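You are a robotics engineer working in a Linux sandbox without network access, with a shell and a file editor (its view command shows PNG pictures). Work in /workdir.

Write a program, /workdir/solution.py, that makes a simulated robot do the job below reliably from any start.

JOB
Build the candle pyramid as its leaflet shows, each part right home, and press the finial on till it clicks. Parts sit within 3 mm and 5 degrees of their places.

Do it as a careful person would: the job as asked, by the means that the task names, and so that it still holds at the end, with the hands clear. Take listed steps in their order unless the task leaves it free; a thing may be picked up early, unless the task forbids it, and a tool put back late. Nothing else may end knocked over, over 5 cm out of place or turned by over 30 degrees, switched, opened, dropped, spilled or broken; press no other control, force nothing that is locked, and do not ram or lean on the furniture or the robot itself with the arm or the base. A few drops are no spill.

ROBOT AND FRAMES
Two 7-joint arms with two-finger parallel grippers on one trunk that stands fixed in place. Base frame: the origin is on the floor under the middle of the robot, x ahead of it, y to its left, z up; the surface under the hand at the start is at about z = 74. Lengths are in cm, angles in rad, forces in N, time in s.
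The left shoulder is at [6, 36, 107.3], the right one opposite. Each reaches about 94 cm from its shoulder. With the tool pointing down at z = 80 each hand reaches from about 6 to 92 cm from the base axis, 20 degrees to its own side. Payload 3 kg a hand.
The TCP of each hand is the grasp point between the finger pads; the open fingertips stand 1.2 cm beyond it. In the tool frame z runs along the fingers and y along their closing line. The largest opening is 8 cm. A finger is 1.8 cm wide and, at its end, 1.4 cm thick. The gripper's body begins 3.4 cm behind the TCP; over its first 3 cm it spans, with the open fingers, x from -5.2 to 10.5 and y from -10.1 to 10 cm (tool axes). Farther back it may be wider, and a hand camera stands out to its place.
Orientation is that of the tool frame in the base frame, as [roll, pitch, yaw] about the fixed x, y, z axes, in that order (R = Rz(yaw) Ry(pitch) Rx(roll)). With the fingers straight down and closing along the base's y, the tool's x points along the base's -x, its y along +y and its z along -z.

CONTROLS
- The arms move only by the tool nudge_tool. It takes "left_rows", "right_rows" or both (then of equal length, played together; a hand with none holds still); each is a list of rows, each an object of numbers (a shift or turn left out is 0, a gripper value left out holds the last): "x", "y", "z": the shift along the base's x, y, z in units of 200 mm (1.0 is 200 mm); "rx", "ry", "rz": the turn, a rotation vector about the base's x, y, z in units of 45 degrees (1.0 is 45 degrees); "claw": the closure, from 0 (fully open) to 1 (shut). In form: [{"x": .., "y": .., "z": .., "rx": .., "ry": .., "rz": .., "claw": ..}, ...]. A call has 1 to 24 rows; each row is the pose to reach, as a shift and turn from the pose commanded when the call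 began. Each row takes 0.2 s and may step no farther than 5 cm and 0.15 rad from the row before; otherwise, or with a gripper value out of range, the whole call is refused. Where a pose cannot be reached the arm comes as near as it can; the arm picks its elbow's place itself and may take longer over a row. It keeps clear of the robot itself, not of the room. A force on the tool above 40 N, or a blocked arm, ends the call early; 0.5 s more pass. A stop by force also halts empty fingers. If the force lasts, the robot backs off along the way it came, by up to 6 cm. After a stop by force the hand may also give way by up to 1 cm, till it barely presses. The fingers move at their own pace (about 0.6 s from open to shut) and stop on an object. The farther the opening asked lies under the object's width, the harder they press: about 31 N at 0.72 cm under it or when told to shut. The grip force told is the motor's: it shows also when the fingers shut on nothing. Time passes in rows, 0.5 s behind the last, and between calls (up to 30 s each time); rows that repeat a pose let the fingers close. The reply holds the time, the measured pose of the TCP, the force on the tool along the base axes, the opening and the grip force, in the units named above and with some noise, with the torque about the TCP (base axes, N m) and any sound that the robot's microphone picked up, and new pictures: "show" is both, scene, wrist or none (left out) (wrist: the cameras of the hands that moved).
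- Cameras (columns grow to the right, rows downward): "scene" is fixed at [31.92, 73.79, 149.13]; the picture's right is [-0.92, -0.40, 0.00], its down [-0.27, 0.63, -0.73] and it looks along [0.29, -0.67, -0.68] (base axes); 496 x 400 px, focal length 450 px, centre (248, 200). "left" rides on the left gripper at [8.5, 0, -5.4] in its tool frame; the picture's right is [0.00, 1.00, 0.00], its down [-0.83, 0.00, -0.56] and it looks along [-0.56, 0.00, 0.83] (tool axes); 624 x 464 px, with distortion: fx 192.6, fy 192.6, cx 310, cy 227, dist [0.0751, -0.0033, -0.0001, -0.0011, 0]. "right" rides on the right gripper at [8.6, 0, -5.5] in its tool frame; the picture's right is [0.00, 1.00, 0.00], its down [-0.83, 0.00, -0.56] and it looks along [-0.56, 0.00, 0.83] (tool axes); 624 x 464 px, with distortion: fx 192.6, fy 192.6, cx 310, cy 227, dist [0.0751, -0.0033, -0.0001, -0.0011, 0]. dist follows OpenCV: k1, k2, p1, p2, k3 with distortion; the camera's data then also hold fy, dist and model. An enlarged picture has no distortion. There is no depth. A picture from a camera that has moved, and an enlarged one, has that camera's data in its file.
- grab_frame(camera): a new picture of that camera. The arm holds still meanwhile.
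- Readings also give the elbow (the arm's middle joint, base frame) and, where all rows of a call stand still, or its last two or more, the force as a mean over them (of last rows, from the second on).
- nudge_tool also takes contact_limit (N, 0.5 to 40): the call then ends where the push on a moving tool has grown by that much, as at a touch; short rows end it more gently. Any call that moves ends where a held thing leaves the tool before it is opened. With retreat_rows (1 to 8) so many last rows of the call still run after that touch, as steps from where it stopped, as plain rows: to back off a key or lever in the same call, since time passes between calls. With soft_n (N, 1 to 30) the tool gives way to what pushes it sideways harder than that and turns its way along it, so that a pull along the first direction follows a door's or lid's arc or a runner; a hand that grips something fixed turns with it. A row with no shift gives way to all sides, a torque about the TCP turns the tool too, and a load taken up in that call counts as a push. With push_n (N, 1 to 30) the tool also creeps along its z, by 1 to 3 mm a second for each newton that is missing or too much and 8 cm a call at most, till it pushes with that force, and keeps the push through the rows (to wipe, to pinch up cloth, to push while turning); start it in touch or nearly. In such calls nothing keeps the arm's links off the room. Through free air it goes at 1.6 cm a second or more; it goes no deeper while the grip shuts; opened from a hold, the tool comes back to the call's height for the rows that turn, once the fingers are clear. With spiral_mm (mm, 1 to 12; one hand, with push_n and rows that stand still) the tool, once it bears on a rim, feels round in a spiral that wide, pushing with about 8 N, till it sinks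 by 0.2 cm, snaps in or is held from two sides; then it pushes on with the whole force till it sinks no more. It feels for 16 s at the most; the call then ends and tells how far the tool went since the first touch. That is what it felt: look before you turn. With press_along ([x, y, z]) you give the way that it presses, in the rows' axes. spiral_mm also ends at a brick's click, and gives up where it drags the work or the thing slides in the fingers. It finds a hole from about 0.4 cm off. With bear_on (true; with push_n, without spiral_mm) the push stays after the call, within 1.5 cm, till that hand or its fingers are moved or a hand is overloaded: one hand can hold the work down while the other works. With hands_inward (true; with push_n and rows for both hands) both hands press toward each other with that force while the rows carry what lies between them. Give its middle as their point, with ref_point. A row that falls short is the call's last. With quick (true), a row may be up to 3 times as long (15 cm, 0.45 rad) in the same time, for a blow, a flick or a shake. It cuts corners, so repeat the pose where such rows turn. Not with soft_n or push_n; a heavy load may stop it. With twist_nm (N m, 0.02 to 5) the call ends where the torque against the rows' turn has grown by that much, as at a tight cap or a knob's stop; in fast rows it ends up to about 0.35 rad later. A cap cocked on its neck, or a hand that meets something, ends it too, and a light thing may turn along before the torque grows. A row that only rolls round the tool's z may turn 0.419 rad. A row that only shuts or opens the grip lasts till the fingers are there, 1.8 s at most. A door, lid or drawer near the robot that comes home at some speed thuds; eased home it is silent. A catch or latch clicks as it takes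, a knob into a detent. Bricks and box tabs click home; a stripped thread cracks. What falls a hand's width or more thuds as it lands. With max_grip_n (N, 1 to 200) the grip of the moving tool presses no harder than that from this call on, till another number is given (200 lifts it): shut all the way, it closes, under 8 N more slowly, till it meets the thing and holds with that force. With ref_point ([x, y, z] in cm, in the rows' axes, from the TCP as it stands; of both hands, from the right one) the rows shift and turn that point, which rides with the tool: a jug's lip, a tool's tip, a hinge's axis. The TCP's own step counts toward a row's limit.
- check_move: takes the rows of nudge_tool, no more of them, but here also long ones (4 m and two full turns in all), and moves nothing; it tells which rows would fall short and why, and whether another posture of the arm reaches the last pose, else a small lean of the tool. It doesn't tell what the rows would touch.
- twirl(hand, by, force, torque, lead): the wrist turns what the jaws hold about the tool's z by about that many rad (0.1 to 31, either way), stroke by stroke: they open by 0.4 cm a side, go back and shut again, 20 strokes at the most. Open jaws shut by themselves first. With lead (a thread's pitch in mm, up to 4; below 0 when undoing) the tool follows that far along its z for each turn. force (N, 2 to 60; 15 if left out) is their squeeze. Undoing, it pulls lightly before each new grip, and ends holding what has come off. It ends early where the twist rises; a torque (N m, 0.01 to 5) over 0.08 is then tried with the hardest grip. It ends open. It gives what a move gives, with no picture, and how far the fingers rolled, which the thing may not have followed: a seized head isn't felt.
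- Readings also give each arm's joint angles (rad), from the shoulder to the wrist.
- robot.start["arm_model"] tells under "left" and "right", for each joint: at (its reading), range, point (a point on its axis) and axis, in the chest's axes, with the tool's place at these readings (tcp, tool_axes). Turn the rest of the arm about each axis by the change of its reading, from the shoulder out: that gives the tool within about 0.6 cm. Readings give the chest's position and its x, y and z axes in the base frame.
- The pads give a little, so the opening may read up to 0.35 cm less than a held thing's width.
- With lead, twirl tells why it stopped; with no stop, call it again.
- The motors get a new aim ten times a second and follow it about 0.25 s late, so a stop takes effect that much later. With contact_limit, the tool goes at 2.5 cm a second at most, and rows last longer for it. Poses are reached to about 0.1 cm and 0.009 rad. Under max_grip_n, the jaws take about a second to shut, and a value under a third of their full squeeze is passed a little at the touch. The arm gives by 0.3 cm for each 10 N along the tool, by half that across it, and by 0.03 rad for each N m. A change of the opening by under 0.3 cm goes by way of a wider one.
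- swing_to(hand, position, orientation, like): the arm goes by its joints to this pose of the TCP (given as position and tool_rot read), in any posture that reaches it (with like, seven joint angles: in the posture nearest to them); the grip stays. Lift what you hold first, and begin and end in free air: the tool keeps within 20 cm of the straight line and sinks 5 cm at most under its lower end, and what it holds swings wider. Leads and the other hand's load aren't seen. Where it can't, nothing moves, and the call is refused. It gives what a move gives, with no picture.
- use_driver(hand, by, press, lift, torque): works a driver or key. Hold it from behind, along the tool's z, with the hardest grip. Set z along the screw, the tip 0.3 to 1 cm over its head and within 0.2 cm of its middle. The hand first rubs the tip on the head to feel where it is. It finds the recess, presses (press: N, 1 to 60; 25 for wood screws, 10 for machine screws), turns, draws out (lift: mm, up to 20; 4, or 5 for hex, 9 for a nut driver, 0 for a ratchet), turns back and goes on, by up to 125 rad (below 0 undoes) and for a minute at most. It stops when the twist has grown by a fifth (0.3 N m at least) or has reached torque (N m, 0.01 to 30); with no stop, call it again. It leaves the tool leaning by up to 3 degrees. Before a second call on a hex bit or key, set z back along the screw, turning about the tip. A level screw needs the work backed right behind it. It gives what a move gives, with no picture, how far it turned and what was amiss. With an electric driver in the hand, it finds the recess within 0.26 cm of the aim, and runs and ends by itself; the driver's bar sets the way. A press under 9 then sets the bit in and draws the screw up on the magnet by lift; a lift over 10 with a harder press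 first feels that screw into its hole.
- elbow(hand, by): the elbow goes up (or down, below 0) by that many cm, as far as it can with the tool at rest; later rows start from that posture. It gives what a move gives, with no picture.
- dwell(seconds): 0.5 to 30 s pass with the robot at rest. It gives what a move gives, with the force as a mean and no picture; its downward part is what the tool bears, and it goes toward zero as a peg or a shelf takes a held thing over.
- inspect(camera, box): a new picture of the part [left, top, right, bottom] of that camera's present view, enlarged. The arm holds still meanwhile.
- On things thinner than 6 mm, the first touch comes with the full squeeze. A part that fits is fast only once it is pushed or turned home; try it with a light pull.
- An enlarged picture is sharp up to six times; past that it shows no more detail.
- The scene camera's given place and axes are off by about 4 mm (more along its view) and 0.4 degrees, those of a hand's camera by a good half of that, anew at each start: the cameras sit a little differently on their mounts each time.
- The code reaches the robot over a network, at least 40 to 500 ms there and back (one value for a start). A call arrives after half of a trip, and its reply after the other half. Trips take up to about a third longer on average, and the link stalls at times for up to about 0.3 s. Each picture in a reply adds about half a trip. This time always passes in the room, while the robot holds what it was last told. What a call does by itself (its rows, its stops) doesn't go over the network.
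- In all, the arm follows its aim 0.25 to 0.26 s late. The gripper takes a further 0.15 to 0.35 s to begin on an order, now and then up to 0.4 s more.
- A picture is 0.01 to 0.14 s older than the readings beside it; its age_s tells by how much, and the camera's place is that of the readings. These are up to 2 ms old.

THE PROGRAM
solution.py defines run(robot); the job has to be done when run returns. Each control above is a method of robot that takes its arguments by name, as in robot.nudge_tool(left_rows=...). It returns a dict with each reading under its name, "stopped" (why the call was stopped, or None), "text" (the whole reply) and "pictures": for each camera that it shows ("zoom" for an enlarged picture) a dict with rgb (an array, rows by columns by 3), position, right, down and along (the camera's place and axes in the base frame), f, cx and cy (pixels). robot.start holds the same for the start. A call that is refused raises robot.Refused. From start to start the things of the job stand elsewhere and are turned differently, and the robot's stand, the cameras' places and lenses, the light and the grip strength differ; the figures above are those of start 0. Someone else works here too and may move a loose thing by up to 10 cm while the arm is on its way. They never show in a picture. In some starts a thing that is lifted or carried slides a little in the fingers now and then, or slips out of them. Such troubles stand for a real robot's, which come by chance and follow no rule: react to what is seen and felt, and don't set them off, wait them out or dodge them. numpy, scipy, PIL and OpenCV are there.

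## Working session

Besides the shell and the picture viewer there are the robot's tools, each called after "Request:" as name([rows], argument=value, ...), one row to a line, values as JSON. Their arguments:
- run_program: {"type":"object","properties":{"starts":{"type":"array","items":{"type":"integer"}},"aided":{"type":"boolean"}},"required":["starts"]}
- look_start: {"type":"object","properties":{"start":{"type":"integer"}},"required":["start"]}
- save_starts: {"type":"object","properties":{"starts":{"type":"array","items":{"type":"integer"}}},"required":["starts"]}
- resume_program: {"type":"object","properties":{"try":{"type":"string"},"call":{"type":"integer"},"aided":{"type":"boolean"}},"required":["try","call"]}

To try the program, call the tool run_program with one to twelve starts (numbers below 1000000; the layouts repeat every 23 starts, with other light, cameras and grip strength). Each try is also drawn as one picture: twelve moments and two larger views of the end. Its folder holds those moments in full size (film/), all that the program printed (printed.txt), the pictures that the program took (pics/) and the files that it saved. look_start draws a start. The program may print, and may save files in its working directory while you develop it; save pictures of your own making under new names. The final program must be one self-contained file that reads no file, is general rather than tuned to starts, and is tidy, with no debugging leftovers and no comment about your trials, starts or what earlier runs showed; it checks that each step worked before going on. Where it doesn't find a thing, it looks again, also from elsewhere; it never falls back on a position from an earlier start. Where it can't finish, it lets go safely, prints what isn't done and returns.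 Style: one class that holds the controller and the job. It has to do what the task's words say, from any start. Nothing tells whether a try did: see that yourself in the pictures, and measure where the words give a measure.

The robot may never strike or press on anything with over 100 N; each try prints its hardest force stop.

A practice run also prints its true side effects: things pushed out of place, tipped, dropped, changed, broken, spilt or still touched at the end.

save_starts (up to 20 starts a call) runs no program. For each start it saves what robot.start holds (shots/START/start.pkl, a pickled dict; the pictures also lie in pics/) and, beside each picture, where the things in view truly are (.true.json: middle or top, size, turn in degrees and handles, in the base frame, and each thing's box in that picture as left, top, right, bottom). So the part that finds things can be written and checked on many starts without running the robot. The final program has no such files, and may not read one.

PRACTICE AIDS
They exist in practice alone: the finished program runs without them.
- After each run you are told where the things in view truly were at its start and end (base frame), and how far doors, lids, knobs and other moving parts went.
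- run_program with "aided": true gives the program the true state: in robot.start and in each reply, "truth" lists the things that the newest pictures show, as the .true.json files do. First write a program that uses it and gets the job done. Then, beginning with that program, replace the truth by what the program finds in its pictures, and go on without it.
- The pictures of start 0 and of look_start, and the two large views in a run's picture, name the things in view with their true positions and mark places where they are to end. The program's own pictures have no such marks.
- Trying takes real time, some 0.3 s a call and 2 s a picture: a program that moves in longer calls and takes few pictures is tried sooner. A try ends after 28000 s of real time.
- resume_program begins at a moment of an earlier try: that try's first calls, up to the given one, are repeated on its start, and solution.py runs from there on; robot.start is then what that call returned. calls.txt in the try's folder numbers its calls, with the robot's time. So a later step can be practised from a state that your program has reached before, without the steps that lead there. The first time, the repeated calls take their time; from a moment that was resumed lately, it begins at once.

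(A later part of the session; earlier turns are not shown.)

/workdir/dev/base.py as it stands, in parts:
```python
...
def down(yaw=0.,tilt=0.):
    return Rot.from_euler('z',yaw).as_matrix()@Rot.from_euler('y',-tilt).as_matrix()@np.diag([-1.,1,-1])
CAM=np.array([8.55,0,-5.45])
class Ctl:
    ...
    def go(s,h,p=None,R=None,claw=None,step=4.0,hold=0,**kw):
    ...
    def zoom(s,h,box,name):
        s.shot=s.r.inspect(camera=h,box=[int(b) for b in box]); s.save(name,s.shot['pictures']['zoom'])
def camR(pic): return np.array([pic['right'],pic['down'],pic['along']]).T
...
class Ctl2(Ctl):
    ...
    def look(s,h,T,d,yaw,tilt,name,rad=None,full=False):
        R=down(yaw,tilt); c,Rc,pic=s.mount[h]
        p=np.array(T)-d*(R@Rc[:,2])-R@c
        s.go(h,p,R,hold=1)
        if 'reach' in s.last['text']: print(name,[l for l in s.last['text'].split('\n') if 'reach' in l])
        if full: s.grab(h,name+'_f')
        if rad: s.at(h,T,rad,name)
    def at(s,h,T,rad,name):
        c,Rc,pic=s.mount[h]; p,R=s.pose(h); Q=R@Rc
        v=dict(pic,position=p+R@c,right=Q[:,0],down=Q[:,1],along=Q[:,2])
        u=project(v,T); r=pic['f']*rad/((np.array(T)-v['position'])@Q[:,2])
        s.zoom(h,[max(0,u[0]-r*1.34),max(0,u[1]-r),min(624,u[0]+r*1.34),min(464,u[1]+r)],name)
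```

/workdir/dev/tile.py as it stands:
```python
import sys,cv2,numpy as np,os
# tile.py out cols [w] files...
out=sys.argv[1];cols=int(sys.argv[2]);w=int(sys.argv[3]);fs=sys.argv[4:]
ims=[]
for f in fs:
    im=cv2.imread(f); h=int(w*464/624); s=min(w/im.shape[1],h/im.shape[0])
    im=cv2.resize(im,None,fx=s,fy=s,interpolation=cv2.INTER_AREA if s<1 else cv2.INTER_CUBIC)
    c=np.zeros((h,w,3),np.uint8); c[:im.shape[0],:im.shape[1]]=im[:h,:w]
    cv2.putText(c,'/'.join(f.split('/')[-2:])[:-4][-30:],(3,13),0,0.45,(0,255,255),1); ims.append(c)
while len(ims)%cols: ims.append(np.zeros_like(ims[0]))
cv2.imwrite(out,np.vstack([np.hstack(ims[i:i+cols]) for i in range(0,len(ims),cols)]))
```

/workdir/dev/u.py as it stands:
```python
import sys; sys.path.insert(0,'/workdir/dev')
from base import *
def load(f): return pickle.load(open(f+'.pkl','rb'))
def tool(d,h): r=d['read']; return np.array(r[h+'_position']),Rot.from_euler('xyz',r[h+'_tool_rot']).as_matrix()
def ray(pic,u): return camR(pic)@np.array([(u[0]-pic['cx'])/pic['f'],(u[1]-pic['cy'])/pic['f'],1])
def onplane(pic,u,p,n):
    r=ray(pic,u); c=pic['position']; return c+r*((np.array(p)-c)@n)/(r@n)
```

View /tmp/a.png

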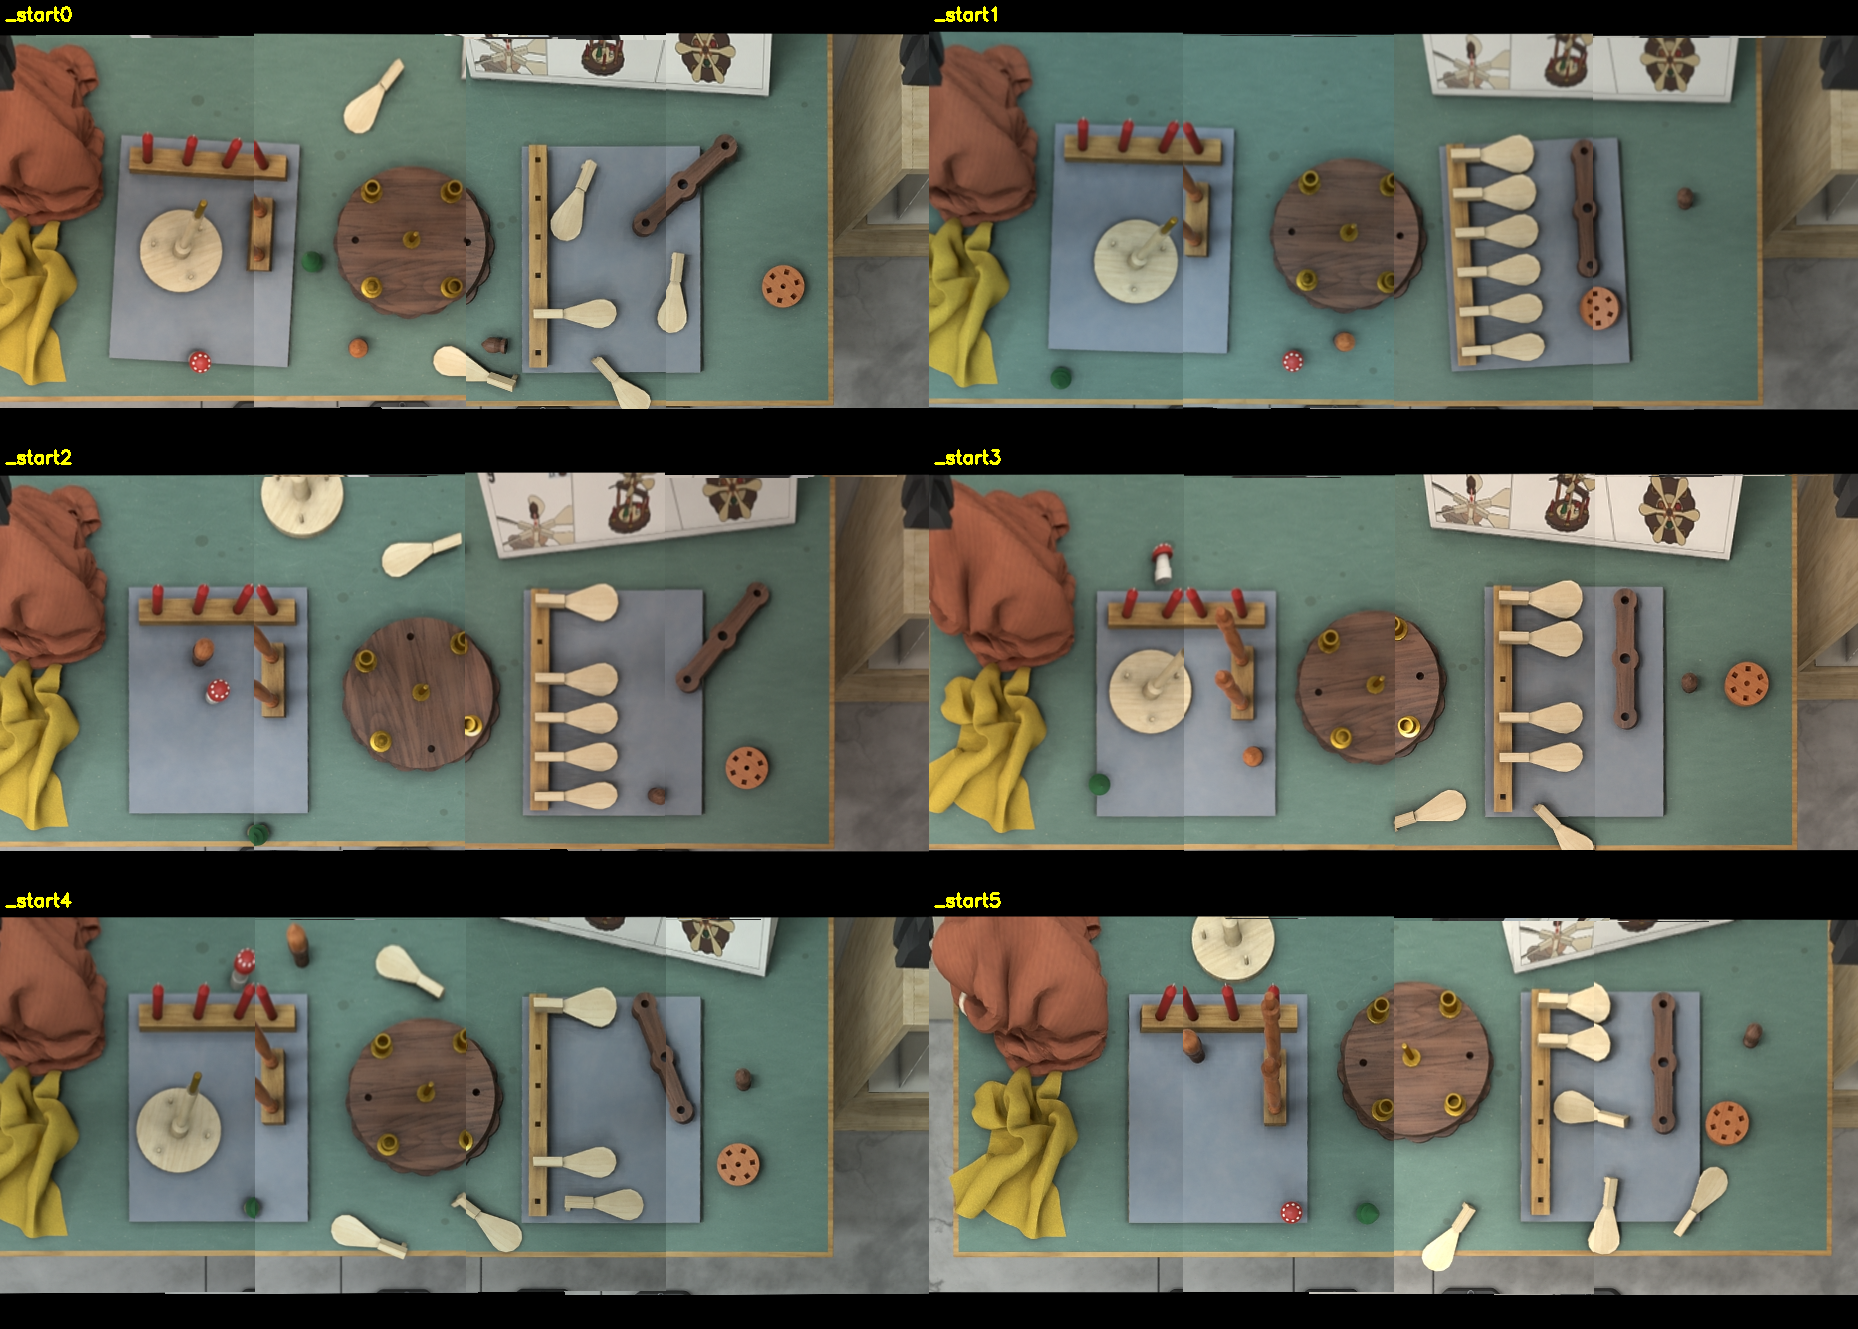

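View /tmp/b.png

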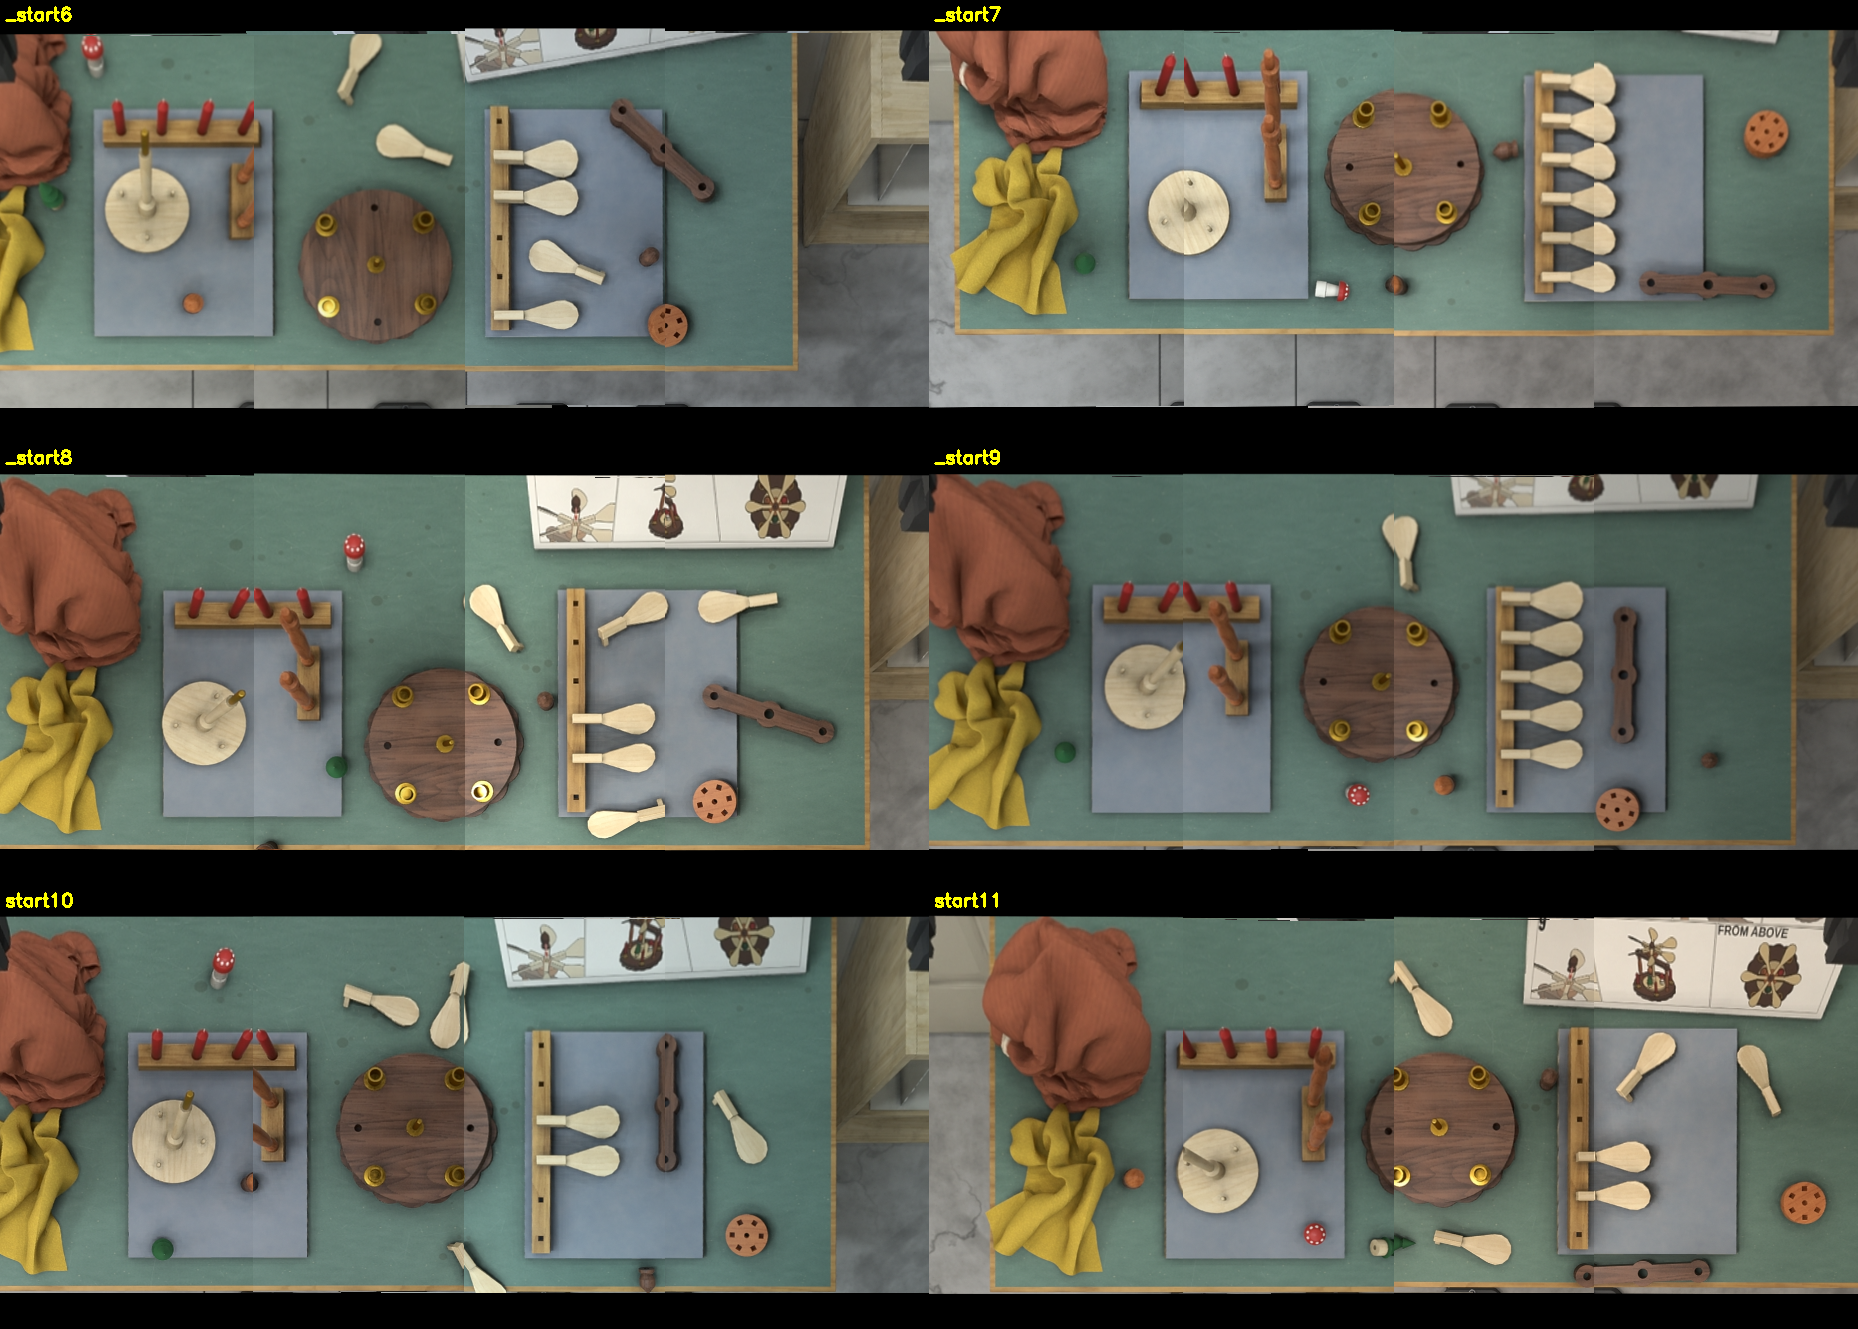

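```bash
cd /workdir
cat dev/base.py > solution.py; cat >> solution.py <<'E'
def run(robot):
    c=Ctl2(robot)
    def up(h,z=104): c.go(h,[c.cmd[h][0][0],c.cmd[h][0][1],z])
    # right side things
    for n,T,r in(('hub',[60.1,-41.6,75],3.8),('bar',[73.9,-27.9,75.6],9.5),('vloose',[71.8,-12.4,75.6],6),('vrack',[56.2,-12.5,76.7],6),('fin',[51.5,-1.5,75],2.6)):
        for i,(yaw,tilt) in enumerate([(0.2,-0.35),(1.3,0.35),(-0.6 if T[1]<-20 else 0,0.4)]):
            c.look('right',T,25,yaw,tilt,f'{n}{i}',r)
        if n=='vrack':
            c.look('right',[64,-15,75],36,0,-0.3,'rtray0',17)
            c.look('right',[64,-15,75],38,1.0,0.2,'rtray1',17)
    c.go('right',[55,-22,106],down(0,0.45),hold=2); c.zoom('right',[170,90,450,298],'leaf0')
    c.go('right',[62,-42,106],down(0.7,0.45),hold=2); c.zoom('right',[170,90,450,298],'leaf1')
    c.go('right',[50,-30,106],down())
    for n,T,r,d in(('acorn',[51.1,17.4,76.6],3.4,22),('toad',[49.3,40,77.2],3.2,22),('tree',[63.1,23.9,77],3.8,24)):
        for i,(yaw,tilt) in enumerate([(0,-0.1),(0.1,0.55),(-0.6,0.5)]):
            c.look('left',T,d,yaw,tilt,f'{n}{i}',r)
        up('left',100)
    c.look('left',[66,10,77],26,-0.3,0.6,'base0',8)
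    c.at('left',[60.2,15.8,77],2.5,'cup0')
    up('left',104)
    c.look('left',[66,38,76],38,0,-0.2,'ltray0',17)
    c.look('left',[66,38,76],40,-1.0,0.2,'ltray1',17)
    for i,(yaw,tilt) in enumerate([(-0.8,0.6),(0.3,0.6)]):
        c.look('left',[65,38,83],30,yaw,tilt,f'tt{i}')
        c.at('left',[64.7,42.2,77.5],5.5,f'ttlo{i}'); c.at('left',[64.7,42.2,88],5,f'tthi{i}')
    up('left',106)
    # lifts, watched by the right camera
    S=np.array([52,12,102.])
    def show(n,T,claw,dz,r,turns=((0,0),)):
        c.go('left',[T[0],T[1],104],down(),claw=claw)
        c.go('left',T,hold=1); c.go('left',claw=1.0,hold=3)
        print(n,'width',c.last['left_width'],c.last['left_gripper_force'],c.last['left_force'])
        c.go('left',[T[0],T[1],T[2]+1],step=0.5,hold=2); print(c.last['left_force'])
        c.go('left',[T[0],T[1],108]); c.go('left',S+[0,0,6])
        for i,(yaw,tilt) in enumerate(turns):
            c.go('left',S+[0,0,6],down(yaw,tilt),hold=2)
            P=S+[0,0,6]+down(yaw,tilt)[:,2]*dz
            c.at('right',P,r,f'{n}_h{i}')
            if i==0: c.at('left',P,r*0.8,f'{n}_own')
        c.go('left',[T[0],T[1],108],down()); c.go('left',[T[0],T[1],T[2]+3],hold=1)
        c.go('left',[T[0],T[1],T[2]-0.3],step=0.5,contact_limit=6)
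        print(c.last['text'].split('right_elbow')[1][:300],c.last['left_position'],c.last['left_force'])
        c.go('left',claw=claw,hold=3); up('left',106)
    c.go('right',[52,-8,106],down(np.pi/2,0)); c.go('right',[52,-8,105],down(np.pi/2,0.97),hold=2)
    show('pillar',[63.8,31.2,87],0.5,5.5,8,((0,0),(-1.57,0)))
    show('candle',[77.3,46.9,79.7],0.5,1.7,4,((0,0),(-1.57,0.9)))
    show('toadh',[49.3,40,78.5],0.3,1.5,3.5,((0,0),(-1.57,1.0)))
E
```

```text
(no output)
```

Request:
run_program(starts=[0])

```text
start 0: the program ran to its end; ended at 191 s after 125 calls; force stops 0; side effects: none; picture: runs/011_start0/film.png
truly, at the start (base frame, cm): pyramid base middle [66.0, 10.0, 76.6], turned -90.0 degrees; turntable middle [64.7, 42.2, 83.4], turned -71.0 degrees; wooden fir tree middle [63.1, 23.9, 77.0], turned -2.0 degrees; wooden toadstool middle [49.3, 40.0, 77.2], turned 90.0 degrees; wooden acorn middle [51.1, 17.4, 76.6], turned 68.0 degrees; candle middle [77.3, 46.9, 78.1], turned -93.0 degrees; candle middle [77.0, 41.4, 78.1], turned -93.0 degrees; candle middle [76.6, 35.9, 78.1], turned -93.0 degrees; candle middle [76.3, 30.4, 78.1], turned -93.0 degrees; turned pillar middle [63.8, 31.2, 81.9], turned -93.0 degrees; turned pillar middle [69.8, 30.8, 81.9], turned -93.0 degrees; bridge bar middle [73.9, -27.9, 75.6], turned 132.0 degrees; vane hub middle [60.1, -41.6, 74.9], turned 46.0 degrees; vane middle [46.1, -18.8, 75.1], turned -138.0 degrees; vane middle [56.2, -12.5, 76.7], turned -90.0 degrees; vane middle [71.8, -12.4, 75.6], turned 156.0 degrees
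truly, at the end (base frame, cm): pyramid base middle [66.0, 10.0, 76.6], turned -90.0 degrees; turntable middle [64.7, 42.2, 83.4], turned -71.0 degrees; wooden fir tree middle [63.1, 23.9, 77.0], turned -2.0 degrees; wooden toadstool middle [49.4, 39.9, 77.2], turned 77.0 degrees; wooden acorn middle [51.1, 17.4, 76.6], turned 68.0 degrees; candle middle [77.3, 46.9, 78.1], turned -93.0 degrees; candle middle [77.0, 41.4, 78.1], turned -93.0 degrees; candle middle [76.7, 35.9, 78.1], turned -93.0 degrees; candle middle [76.3, 30.4, 78.1], turned -93.0 degrees; turned pillar middle [63.8, 31.2, 81.9], turned -94.0 degrees; turned pillar middle [69.8, 30.8, 81.9], turned -93.0 degrees; bridge bar middle [73.9, -27.9, 75.6], turned 132.0 degrees; vane hub middle [60.1, -41.6, 74.9], turned 46.0 degrees; vane middle [46.1, -18.8, 75.1], turned -138.0 degrees; vane middle [56.2, -12.5, 76.7], turned -90.0 degrees; vane middle [71.8, -12.4, 75.6], turned 156.0 degrees
pillar width 1.71 30.8 [0.9, 0.3, -0.1]
[0.5, -0.3, -0.5]
STOP stopped in row 7 (left hand): the force on the tool changed by as much as was asked; the commanded pose now lies on the row's line, as far along as the tool got
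: [25.53, -62.23, 110.34]
left joints allow a turn about the tool's z of: [3.665, -2.618]
chest position: [-0.02, -0.01, 107.31]
chest axes: [[1.0, 0.0, 0.0], [0.0, 1.0, 0.0], [0.0, 0.0, 1.0]]
stopped in row 7 (left hand): the force on the tool changed by as much as was asked; the commanded pose now [63.8, 31.21, 86.95] [-0.7, 0.6, 0.5]
candle width 1.37 31.1 [0.0, -0.2, -0.2]
[0.0, 0.7, 0.2]
STOP stopped in row 6 (left hand): the force on the tool changed by as much as was asked; the commanded pose now lies on the row's line, as far along as the tool got
: [25.58, -62.12, 110.61]
left joints allow a turn about the tool's z of: [4.014, -1.92]
chest position: [-0.02, -0.01, 107.31]
chest axes: [[1.0, 0.0, 0.0], [0.0, 1.0, 0.0], [0.0, 0.0, 1.0]]
stopped in row 6 (left hand): the force on the tool changed by as much as was asked; the commanded pose now  [77.29, 46.96, 80.86] [-0.8, -0.2, -0.2]
toadh width 2.72 30.4 [-0.6, 0.1, -0.4]
[0.3, 0.3, -1.0]
STOP stopped in row 7 (left hand): the force on the tool changed by as much as was asked; the commanded pose now lies on the row's line, as far along as the tool got
: [25.14, -62.08, 110.75]
left joints allow a turn about the tool's z of: [4.363, -2.967]
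chest position: [-0.02, -0.01, 107.31]
chest axes: [[1.0, 0.0, 0.0], [0.0, 1.0, 0.0], [0.0, 0.0, 1.0]]
stopped in row 7 (left hand): the force on the tool changed by as much as was asked; the commanded pose now [49.29, 39.93, 78.56] [-0.1, 0.5, 1.0]
```

```bash
cd /workdir; d=runs/011_start0; python3 dev/tile.py /tmp/a.png 4 468 $d/{bar0,vloose0,vloose1,vloose2,vrack0,vrack1,fin0,fin1,fin2,cup0,pillar_h0,pillar_own,candle_h0,candle_h1,candle_own,toadh_h1}.png
```

```text
(no output)
```

View /tmp/a.png

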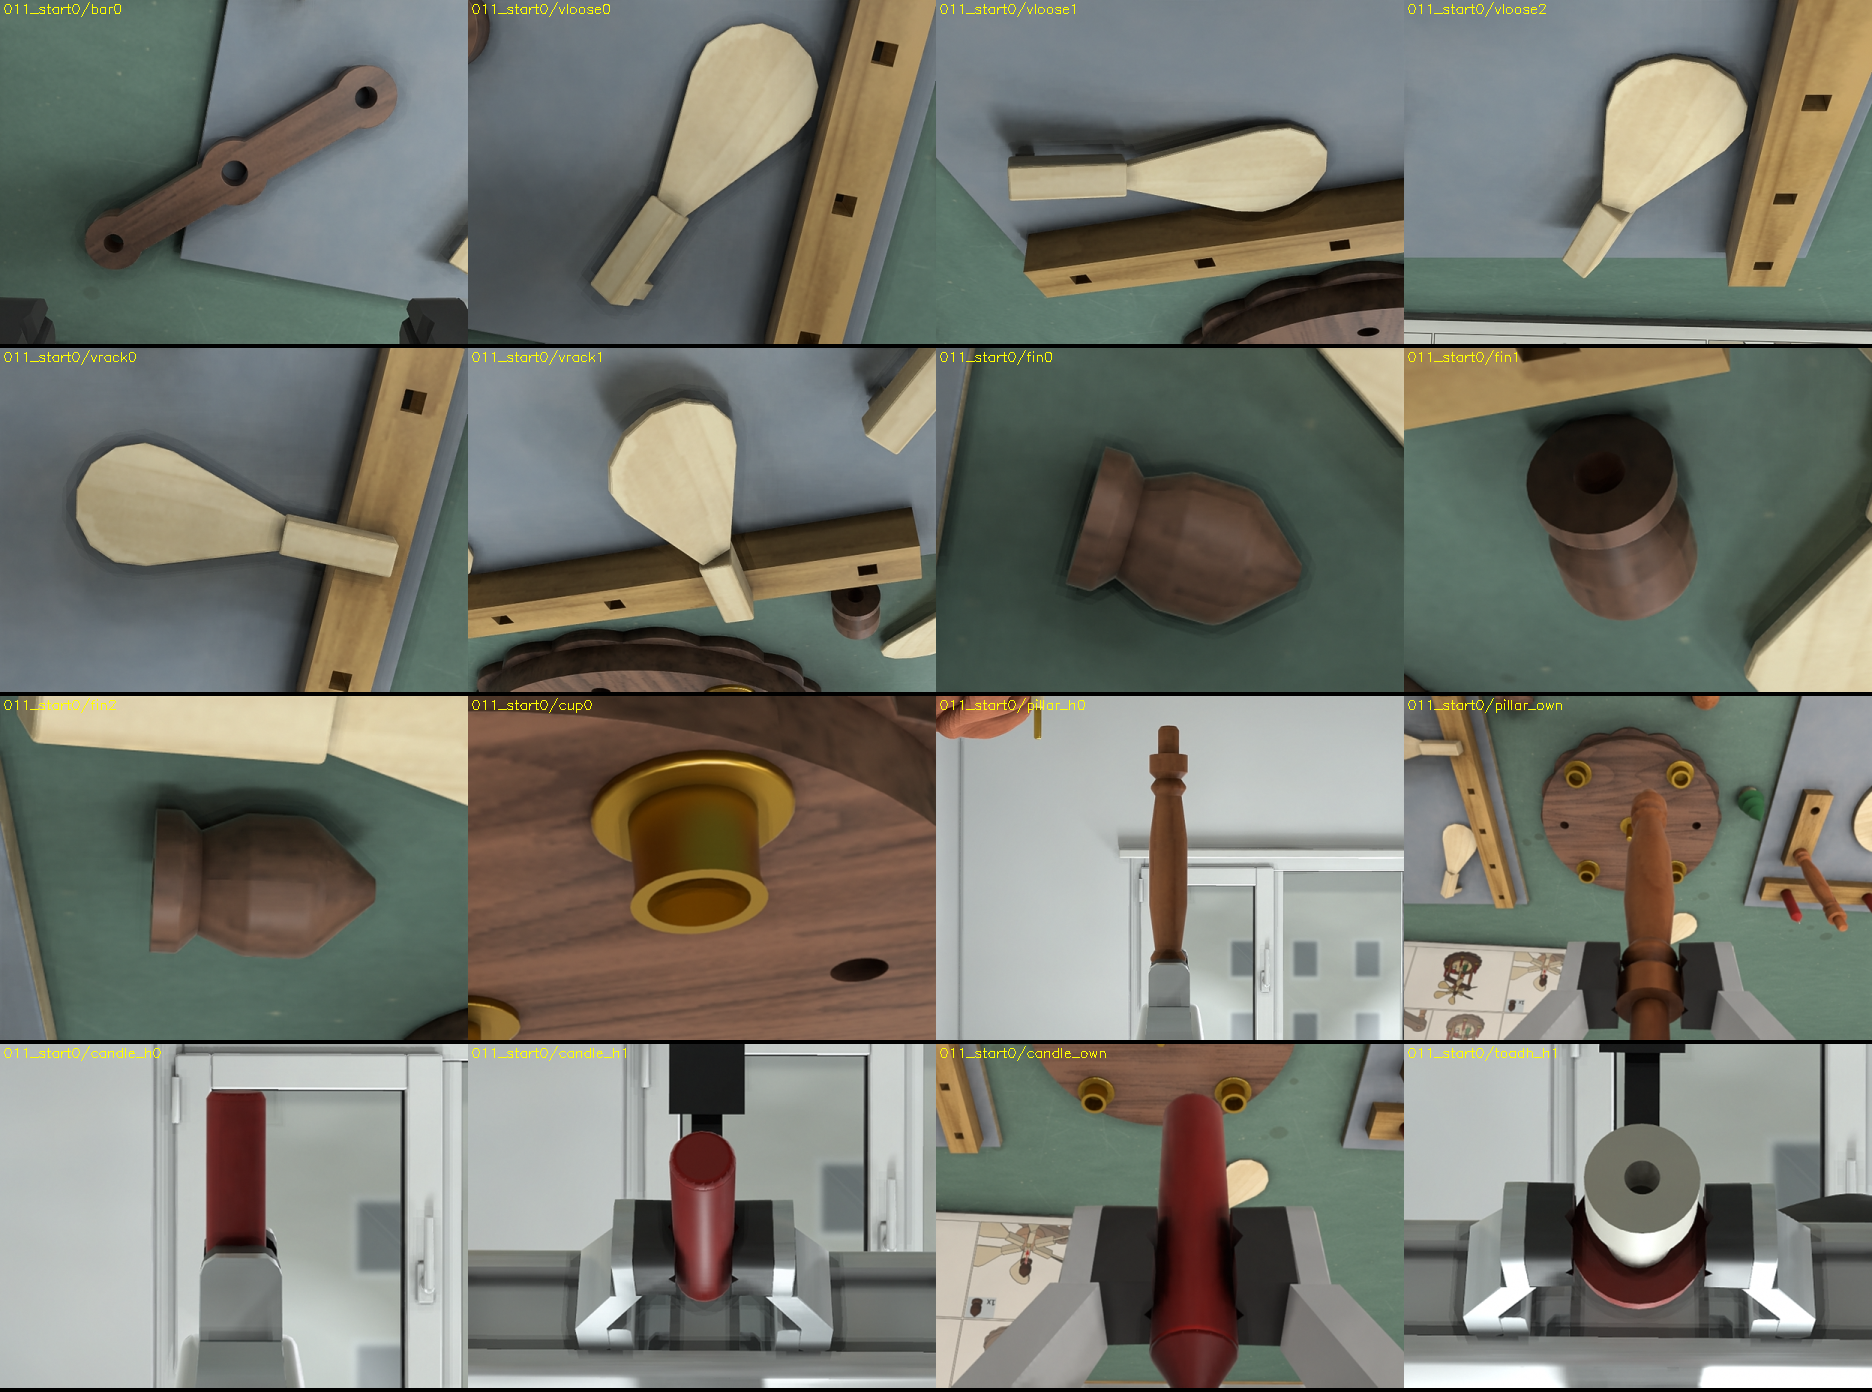

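```bash
mkdir -p /workdir/src; cd /workdir; cat > src/10_geometry.py <<'E'
# ---------------------------------------------------------------- poses and solids (cm, rad)
UP = np.array([0.0, 0.0, 1.0])


def pose(position=(0, 0, 0), turn=(0, 0, 0)):
    """4x4 pose from a position and a rotation vector."""
    result = np.eye(4)
    result[:3, :3] = cv2.Rodrigues(np.array(turn, float))[0]
    result[:3, 3] = position
    return result


def spin(angle):
    return pose(turn=(0, 0, angle))


def inverse(place):
    result = np.eye(4)
    result[:3, :3] = place[:3, :3].T
    result[:3, 3] = -place[:3, 3] @ place[:3, :3]
    return result


def moved(place, points):
    return points @ place[:3, :3].T + place[:3, 3]


def turn_of(place):
    return Rotation.from_matrix(place[..., :3, :3]).as_rotvec()


def shifted(place, shift=(0, 0, 0), turn=(0, 0, 0)):
    """The pose shifted, and turned about its own origin, along the outer axes."""
    result = pose(turn=turn) @ place
    result[:3, 3] = place[:3, 3] + shift
    return result


def length(vectors):
    return np.sqrt(np.square(vectors).sum(-1))


def unit(vectors):
    vectors = np.asarray(vectors, float)
    return vectors / np.maximum(length(vectors), 1e-9)[..., None]


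def angle_between(a, b):
    return np.arccos(np.clip((unit(a) * unit(b)).sum(-1), -1, 1))


def wrapped(angle, period=2 * np.pi):
    return (angle + period / 2) % period - period / 2


def heading(place):
    return np.arctan2(place[1, 0], place[0, 0])


def levelled(place, direction=UP):
    """The pose turned by the least amount that lays its z axis along the direction."""
    axis = place[:3, 2]
    return shifted(place, turn=unit(np.cross(axis, direction)) * angle_between(axis, direction))


def polar(radius, angles, height=0.0):
    return np.stack(np.broadcast_arrays(radius * np.cos(angles), radius * np.sin(angles), height), -1)


def circle(radius, corners=24):
    return polar(radius, np.arange(corners) * 2 * np.pi / corners)[:, :2]


def rectangle(x0, x1, y0, y1):
    return [(x0, y0), (x1, y0), (x1, y1), (x0, y1)]


def fractions(span, step):
    count = max(1, int(span / step + 0.537))
    return (np.arange(count) + 0.5) / count


def distance_table(outline):
    """Signed distance to a polygon on a grid, as (table, origin, cell)."""
    cell = max(0.04, np.ptp(outline, axis=0).max() / 160)
    origin = outline.min(0) - 1.5
    shape = ((outline.max(0) + 1.5 - origin) / cell).astype(int) + 1
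    grid = origin + cell * np.moveaxis(np.indices(shape), 0, -1)
    nearest, inside = np.full(shape, np.inf), np.zeros(shape, bool)
    for a, b in zip(outline, np.roll(outline, -1, 0)):
        side, offset = b - a, grid - a
        along = np.clip(offset @ side / max(side @ side, 1e-12), 0, 1)
        nearest = np.minimum(nearest, length(offset - along[..., None] * side))
        left = side[0] * offset[..., 1] - side[1] * offset[..., 0] > 0
        inside ^= ((a[1] <= grid[..., 1]) != (b[1] <= grid[..., 1])) & (left == (side[1] > 0))
    return np.where(inside, -nearest, nearest).astype(np.float32), origin, cell


def make_solid(edges, faces, outline, low, high, lathed, material, place, hollow):
    """edges: rows of point, tangent, two face normals and crease (1 convex, -1 concave, 0 smooth)."""
    def stacked(groups):
        return np.concatenate([np.stack(np.broadcast_arrays(*group), -2).reshape(-1, len(group), 3)
                               for group in groups]) @ place[:3, :3].T

    crease = np.concatenate([np.full(np.prod(np.broadcast(*e[:4]).shape) // 3, e[4]) for e in edges])
    edges, faces = stacked([e[:4] for e in edges]), stacked(faces)
    edges[:, 0] += place[:3, 3]
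    faces[:, 0] += place[:3, 3]
    return Record(edges=edges, crease=crease, faces=faces, outline=outline, table=None, low=np.array(low),
                  high=np.array(high), lathed=lathed, material=material, local=inverse(place), hollow=hollow)


def crease_of(side, following):
    if angle_between(side, following) < 0.45:
        return 0
    return 1 if side[0] * following[1] - side[1] * following[0] > 0 else -1


def lathe(material, profile, place=np.eye(4), step=0.2):
    """Solid of revolution about z; the profile runs in (radius, height) from the underside to the top."""
    profile = np.array(profile, float)
    sides = unit(np.diff(profile, axis=0))
    edges, faces = [], []
    for i, (a, b) in enumerate(zip(profile, profile[1:])):
        out, rise = sides[i][1], -sides[i][0]
        if i > 0 and a[0] > 0.05:
            ring = 2 * np.pi * fractions(max(6.3 * a[0], 20 * step), step)
            edges.append((polar(a[0], ring, a[1]), polar(1, ring + np.pi / 2), polar(out, ring, rise),
                          polar(sides[i - 1][1], ring, -sides[i - 1][0]), crease_of(sides[i - 1], sides[i])))
        if abs(out) > 0.1:
            ring, half = 2 * np.pi * fractions(48, 1), np.pi / 48
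            line = a + fractions(length(b - a), step)[:, None] * (b - a)
            edges.append((polar(line[:, :1], ring, line[:, 1:]), polar(sides[i][0], ring, sides[i][1]),
                          polar(out, ring - half, rise), polar(out, ring + half, rise), 0))
        for radius, height in a + fractions(length(b - a), 1.6 * step)[:, None] * (b - a):
            ring = 2 * np.pi * fractions(6.3 * radius, 1.6 * step)
            faces.append((polar(radius, ring, height), polar(out, ring, rise)))
    radius, heights = profile[:, 0].max(), profile[:, 1]
    outline = np.vstack([profile, profile[::-1] * [-1, 1]])
    return make_solid(edges, faces, outline, (-radius, -radius, heights.min()), (radius, radius, heights.max()),
                      True, material, place, False)


def prism(material, outline, bottom, top, place=np.eye(4), step=0.2, hollow=False):
    """A counter-clockwise outline drawn out along z; a hollow one only adds the rims of a hole."""
    outline = np.array(outline, float)
    corners = np.c_[outline, np.zeros(len(outline))]
    sides = np.roll(corners, -1, 0) - corners
    normals = np.cross(unit(sides), UP) * (-1 if hollow else 1)
    heights = (bottom + fractions(top - bottom, step) * (top - bottom))[:, None] * UP
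    edges, faces = [], []
    for i, (corner, side, normal) in enumerate(zip(corners, sides, normals)):
        line = corner + fractions(length(side), step)[:, None] * side
        edges += [(line + top * UP, unit(side), normal, UP, 1), (line + bottom * UP, unit(side), normal, -UP, 1)]
        if not hollow:
            edges.append((corner + heights, UP, normal, normals[i - 1], crease_of(sides[i - 1], side)))
            faces.append((line[::2, None] + heights[::2], normal))
    low, high = outline.min(0), outline.max(0)
    grid = np.array(list(itertools.product(*(a + fractions(b - a, 1.6 * step) * (b - a) for a, b in zip(low, high)))))
    grid = grid[[cv2.pointPolygonTest(outline.astype(np.float32), tuple(p), False) > 0 for p in grid]]
    faces += [(np.c_[grid, np.full(len(grid), z)], way * UP) for z, way in ((top, 1), (bottom, -1))]
    return make_solid(edges, faces, outline, (*low, bottom), (*high, top), False, material, place, hollow)


def block(material, x, y, z, place=np.eye(4), step=0.2):
    return prism(material, rectangle(*x, *y), *z, place, step)


def solid_distance(solid, points):
    """Signed distance of points, given in the solid's own axes."""
    if solid.table is None:
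        solid.table = distance_table(solid.outline)
    table, origin, cell = solid.table
    x, y, z = points[..., 0], points[..., 1], points[..., 2]
    u, v = (np.hypot(x, y), z) if solid.lathed else (x, y)
    u, v = (u - origin[0]) / cell + 0.5, (v - origin[1]) / cell + 0.5
    i, j = np.clip(u, 0, table.shape[0] - 1), np.clip(v, 0, table.shape[1] - 1)
    flat = table[i.astype(int), j.astype(int)] + cell * np.maximum(np.abs(u - i), np.abs(v - j))
    if solid.lathed:
        return flat
    axial = np.maximum(solid.low[2] - z, z - solid.high[2])
    return np.where((flat > 0) & (axial > 0), np.hypot(flat, axial), np.maximum(flat, axial))


def shape_distance(shape, points):
    return np.min([solid_distance(s, moved(s.local, points)) for s in shape.solids], 0)


def make_shape(*solids):
    """Unites solids, leaving out the edges and faces that lie within another of them."""
    shape = Record(solids=[s for s in solids if not s.hollow])
    holes = [s for s in solids if s.hollow]

    def within(others, points):
        return np.any([np.zeros(len(points), bool)] + [solid_distance(o, moved(o.local, points)) < -0.01
                                                       for o in others], 0)

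    def bare(solid, rows, normals):
        return ~within([o for o in shape.solids if o is not solid], rows[:, 0] + 0.04 * normals)

    kept = [bare(s, s.edges, s.edges[:, 2] + s.edges[:, 3] * 0.0 if s.hollow else unit(s.edges[:, 2] + s.edges[:, 3]) * 0)
            | s.hollow for s in solids]
    shape.edges = np.concatenate([s.edges[k] for s, k in zip(solids, kept)])
    shape.crease = np.concatenate([s.crease[k] for s, k in zip(solids, kept)])
    shape.kept = kept
    kept = [bare(s, s.faces, s.faces[:, 1]) & ~within(holes, s.faces[:, 0] - 0.04 * s.faces[:, 1]) for s in shape.solids]
    shape.faces = np.concatenate([s.faces[k] for s, k in zip(shape.solids, kept)])
    shape.materials = np.concatenate([np.full(k.sum(), s.material) for s, k in zip(shape.solids, kept)])
    points = shape.edges[:, 0]
    shape.hull = points[ConvexHull(points).vertices]
    shape.middle = (points.min(0) + points.max(0)) / 2
    shape.radius = length(points - shape.middle).max()
    return shape


def hidden(points, eye, bodies):
    """Which points one of the bodies, each a (shape, pose), hides from the eye."""
    result = np.zeros(len(points), bool)
    rays = eye - points
    reach = length(rays)
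    rays = rays / reach[:, None]
    for shape, place in bodies:
        offset = moved(place, shape.middle) - points
        along = np.clip((offset * rays).sum(1), 0, reach)
        passing = np.flatnonzero((length(offset - along[:, None] * rays) < shape.radius) & ~result)
        for solid in shape.solids if len(passing) else ():
            local = solid.local @ inverse(place)
            start, way = moved(local, points[passing]), rays[passing] @ local[:3, :3].T + 1e-9
            ends = np.stack([(solid.low - start) / way, (solid.high - start) / way])
            enter, leave = np.maximum(ends.min(0).max(1), 0.05), np.minimum(ends.max(0).min(1), reach[passing] - 2.5)
            hit = np.flatnonzero(enter < leave)
            if len(hit):
                steps = enter[hit, None] + (leave - enter)[hit, None] * fractions(14, 1)
                depth = solid_distance(solid, start[hit, None] + steps[..., None] * way[hit, None]).min(1)
                result[passing[hit[depth < -0.035]]] = True
    return result


def outline_points(shape, place, eye, others=(), most=500):
    """Indices of the edge samples that show as lines from the eye."""
    sight = moved(inverse(place), eye) - shape.edges[:, 0]
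    a, b = ((sight * shape.edges[:, k]).sum(1) > 0 for k in (2, 3))
    index = np.flatnonzero(np.where(a & b, shape.crease != 0, (a ^ b) & (shape.crease >= 0)))
    if len(index) > most:
        index = index[np.linspace(0, len(index) - 1, most).astype(int)]
    return index[~hidden(moved(place, shape.edges[index, 0]), eye, [(shape, place), *others])]


E
cat > src/00_head.py <<'E'
"""Builds the candle pyramid in the order of its leaflet."""
import itertools
from types import SimpleNamespace as Record

import cv2
import numpy as np
from scipy.spatial import ConvexHull
from scipy.spatial.transform import Rotation

E
cat > dev/cal0.py <<'E'
import sys; sys.path.insert(0,'/workdir/dev')
from u import *
exec(open('/workdir/src/00_head.py').read()); exec(open('/workdir/src/10_geometry.py').read())
import os
E0=np.load('/workdir/dev/cal0.npy') if os.path.exists('/workdir/dev/cal0.npy') else np.array([-0.002,-0.004,-0.907,.002,-.011,-.002,.119,.023,-.09,-.002,-.004,0,-.012,.07,-.012])
def view(name,E=E0,h=None):
    d=load('/workdir/runs/'+name); p=dict(d['pic'])
    if h is None: h=min(('left','right'),key=lambda h:np.linalg.norm(tool(d,h)[0]+tool(d,h)[1]@CAM-p['position']))
    i=int(h=='right'); Q=camR(p); e=E[6*i:6*i+6]
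    p['position']=p['position']+Q@e[:3]+i*E[12:15]; Q=Q@Rot.from_rotvec(e[3:]).as_matrix(); p.update(right=Q[:,0],down=Q[:,1],along=Q[:,2],hand=h,d=d,name=name)
    return p
def bp(name,pts,z,s=0.75,o=(0,0)):
    v=view(name); return np.array([onplane(v,((a-o[0])/s,(b-o[1])/s),[0,0,z],UP)[:2] for a,b in pts])
E
cat > /tmp/m.py <<'E'
exec(open('/workdir/dev/cal0.py').read())
r='011_start0/'
P=bp(r+'bar0',[(366,97),(114,243),(234,173),(397,95),(366,67),(377,97),(246,173),(300,112),(317,143),(240,138)],76.3); print(P.round(2),length(P[0]-P[1]),length(P[3]-P[0]),length(P[4]-P[0]),length(P[5]-P[0]),length(P[6]-P[2]),length(P[7]-P[8]),length(P[9]-P[2]))
v=view(r+'vloose0'); im=v['rgb'].astype(float)
m=((im[...,0]>165)&(im[...,2]>125)).astype(np.uint8); n,lab,st,_=cv2.connectedComponentsWithStats(cv2.morphologyEx(m,cv2.MORPH_OPEN,np.ones((5,5)))); k=1+st[1:,4].argmax()
c=cv2.findContours((lab==k).astype(np.uint8),0,1)[0][0]; c=cv2.approxPolyDP(c,1.2,True)[:,0]
Q=np.array([onplane(v,u,[0,0,75.7],UP)[:2] for u in c]); a=np.radians(156); Q=(Q-[71.8,-12.4])@np.array([[np.cos(a),-np.sin(a)],[np.sin(a),np.cos(a)]]); print(Q.round(2).tolist())
P=bp(r+'vrack0',[(287,516),(398,545),(391,576),(280,548),(77,492)],77.4,o=(0,348)); print(P.round(2))
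P=bp(r+'vrack0',[(405,390),(426,393),(422,414),(401,411),(340,680)],76.4,o=(0,348)); print(P.round(2))
E
python3 /tmp/m.py; d=runs/011_start0; python3 dev/tile.py /tmp/a.png 3 624 $d/{rtray0,ltray0,leaf0,hub0,base0,ttlo0}.png
```

```text
[[ 68.58 -22.  ]
 [ 79.05 -33.52]
 [ 73.82 -27.8 ]
 [ 68.17 -20.48]
 [ 67.14 -22.4 ]
 [ 68.47 -21.45]
 [ 73.69 -27.17]
 [ 69.98 -25.11]
 [ 71.38 -23.87]
 [ 71.91 -27.86]] 15.566441308649411 1.5699270569997792 1.4945968002243863 0.5592047275616459 0.6373778835656929 1.8740372904434472 1.9097731510005969
[[5.61, 0.25], [5.36, 1.18], [5.23, 1.37], [4.67, 1.98], [3.72, 2.34], [2.58, 2.17], [0.95, 1.52], [0.6, 1.43], [0.49, 1.36], [-0.7, 0.94], [-0.99, 0.74], [-1.04, 0.58], [-1.15, 0.5], [-1.09, 0.32], [-1.11, 0.17], [-1.04, 0.06], [-1.21, -0.22], [-1.18, -0.36], [-1.24, -0.47], [-1.05, -0.73], [2.75, -1.9], [3.17, -1.94], [3.27, -1.89], [3.4, -1.95], [3.5, -1.91], [3.6, -1.96], [4.4, -1.6], [5.22, -0.97], [5.24, -0.86], [5.39, -0.74], [5.38, -0.59], [5.44, -0.54]]
[[ 55.42 -10.74]
 [ 55.65  -6.83]
 [ 56.77  -6.78]
 [ 56.56 -10.73]
 [ 56.03 -17.8 ]]
[[50.6  -7.69]
 [50.55 -6.97]
 [51.26 -6.92]
 [51.3  -7.64]
 [61.38 -7.32]]
```

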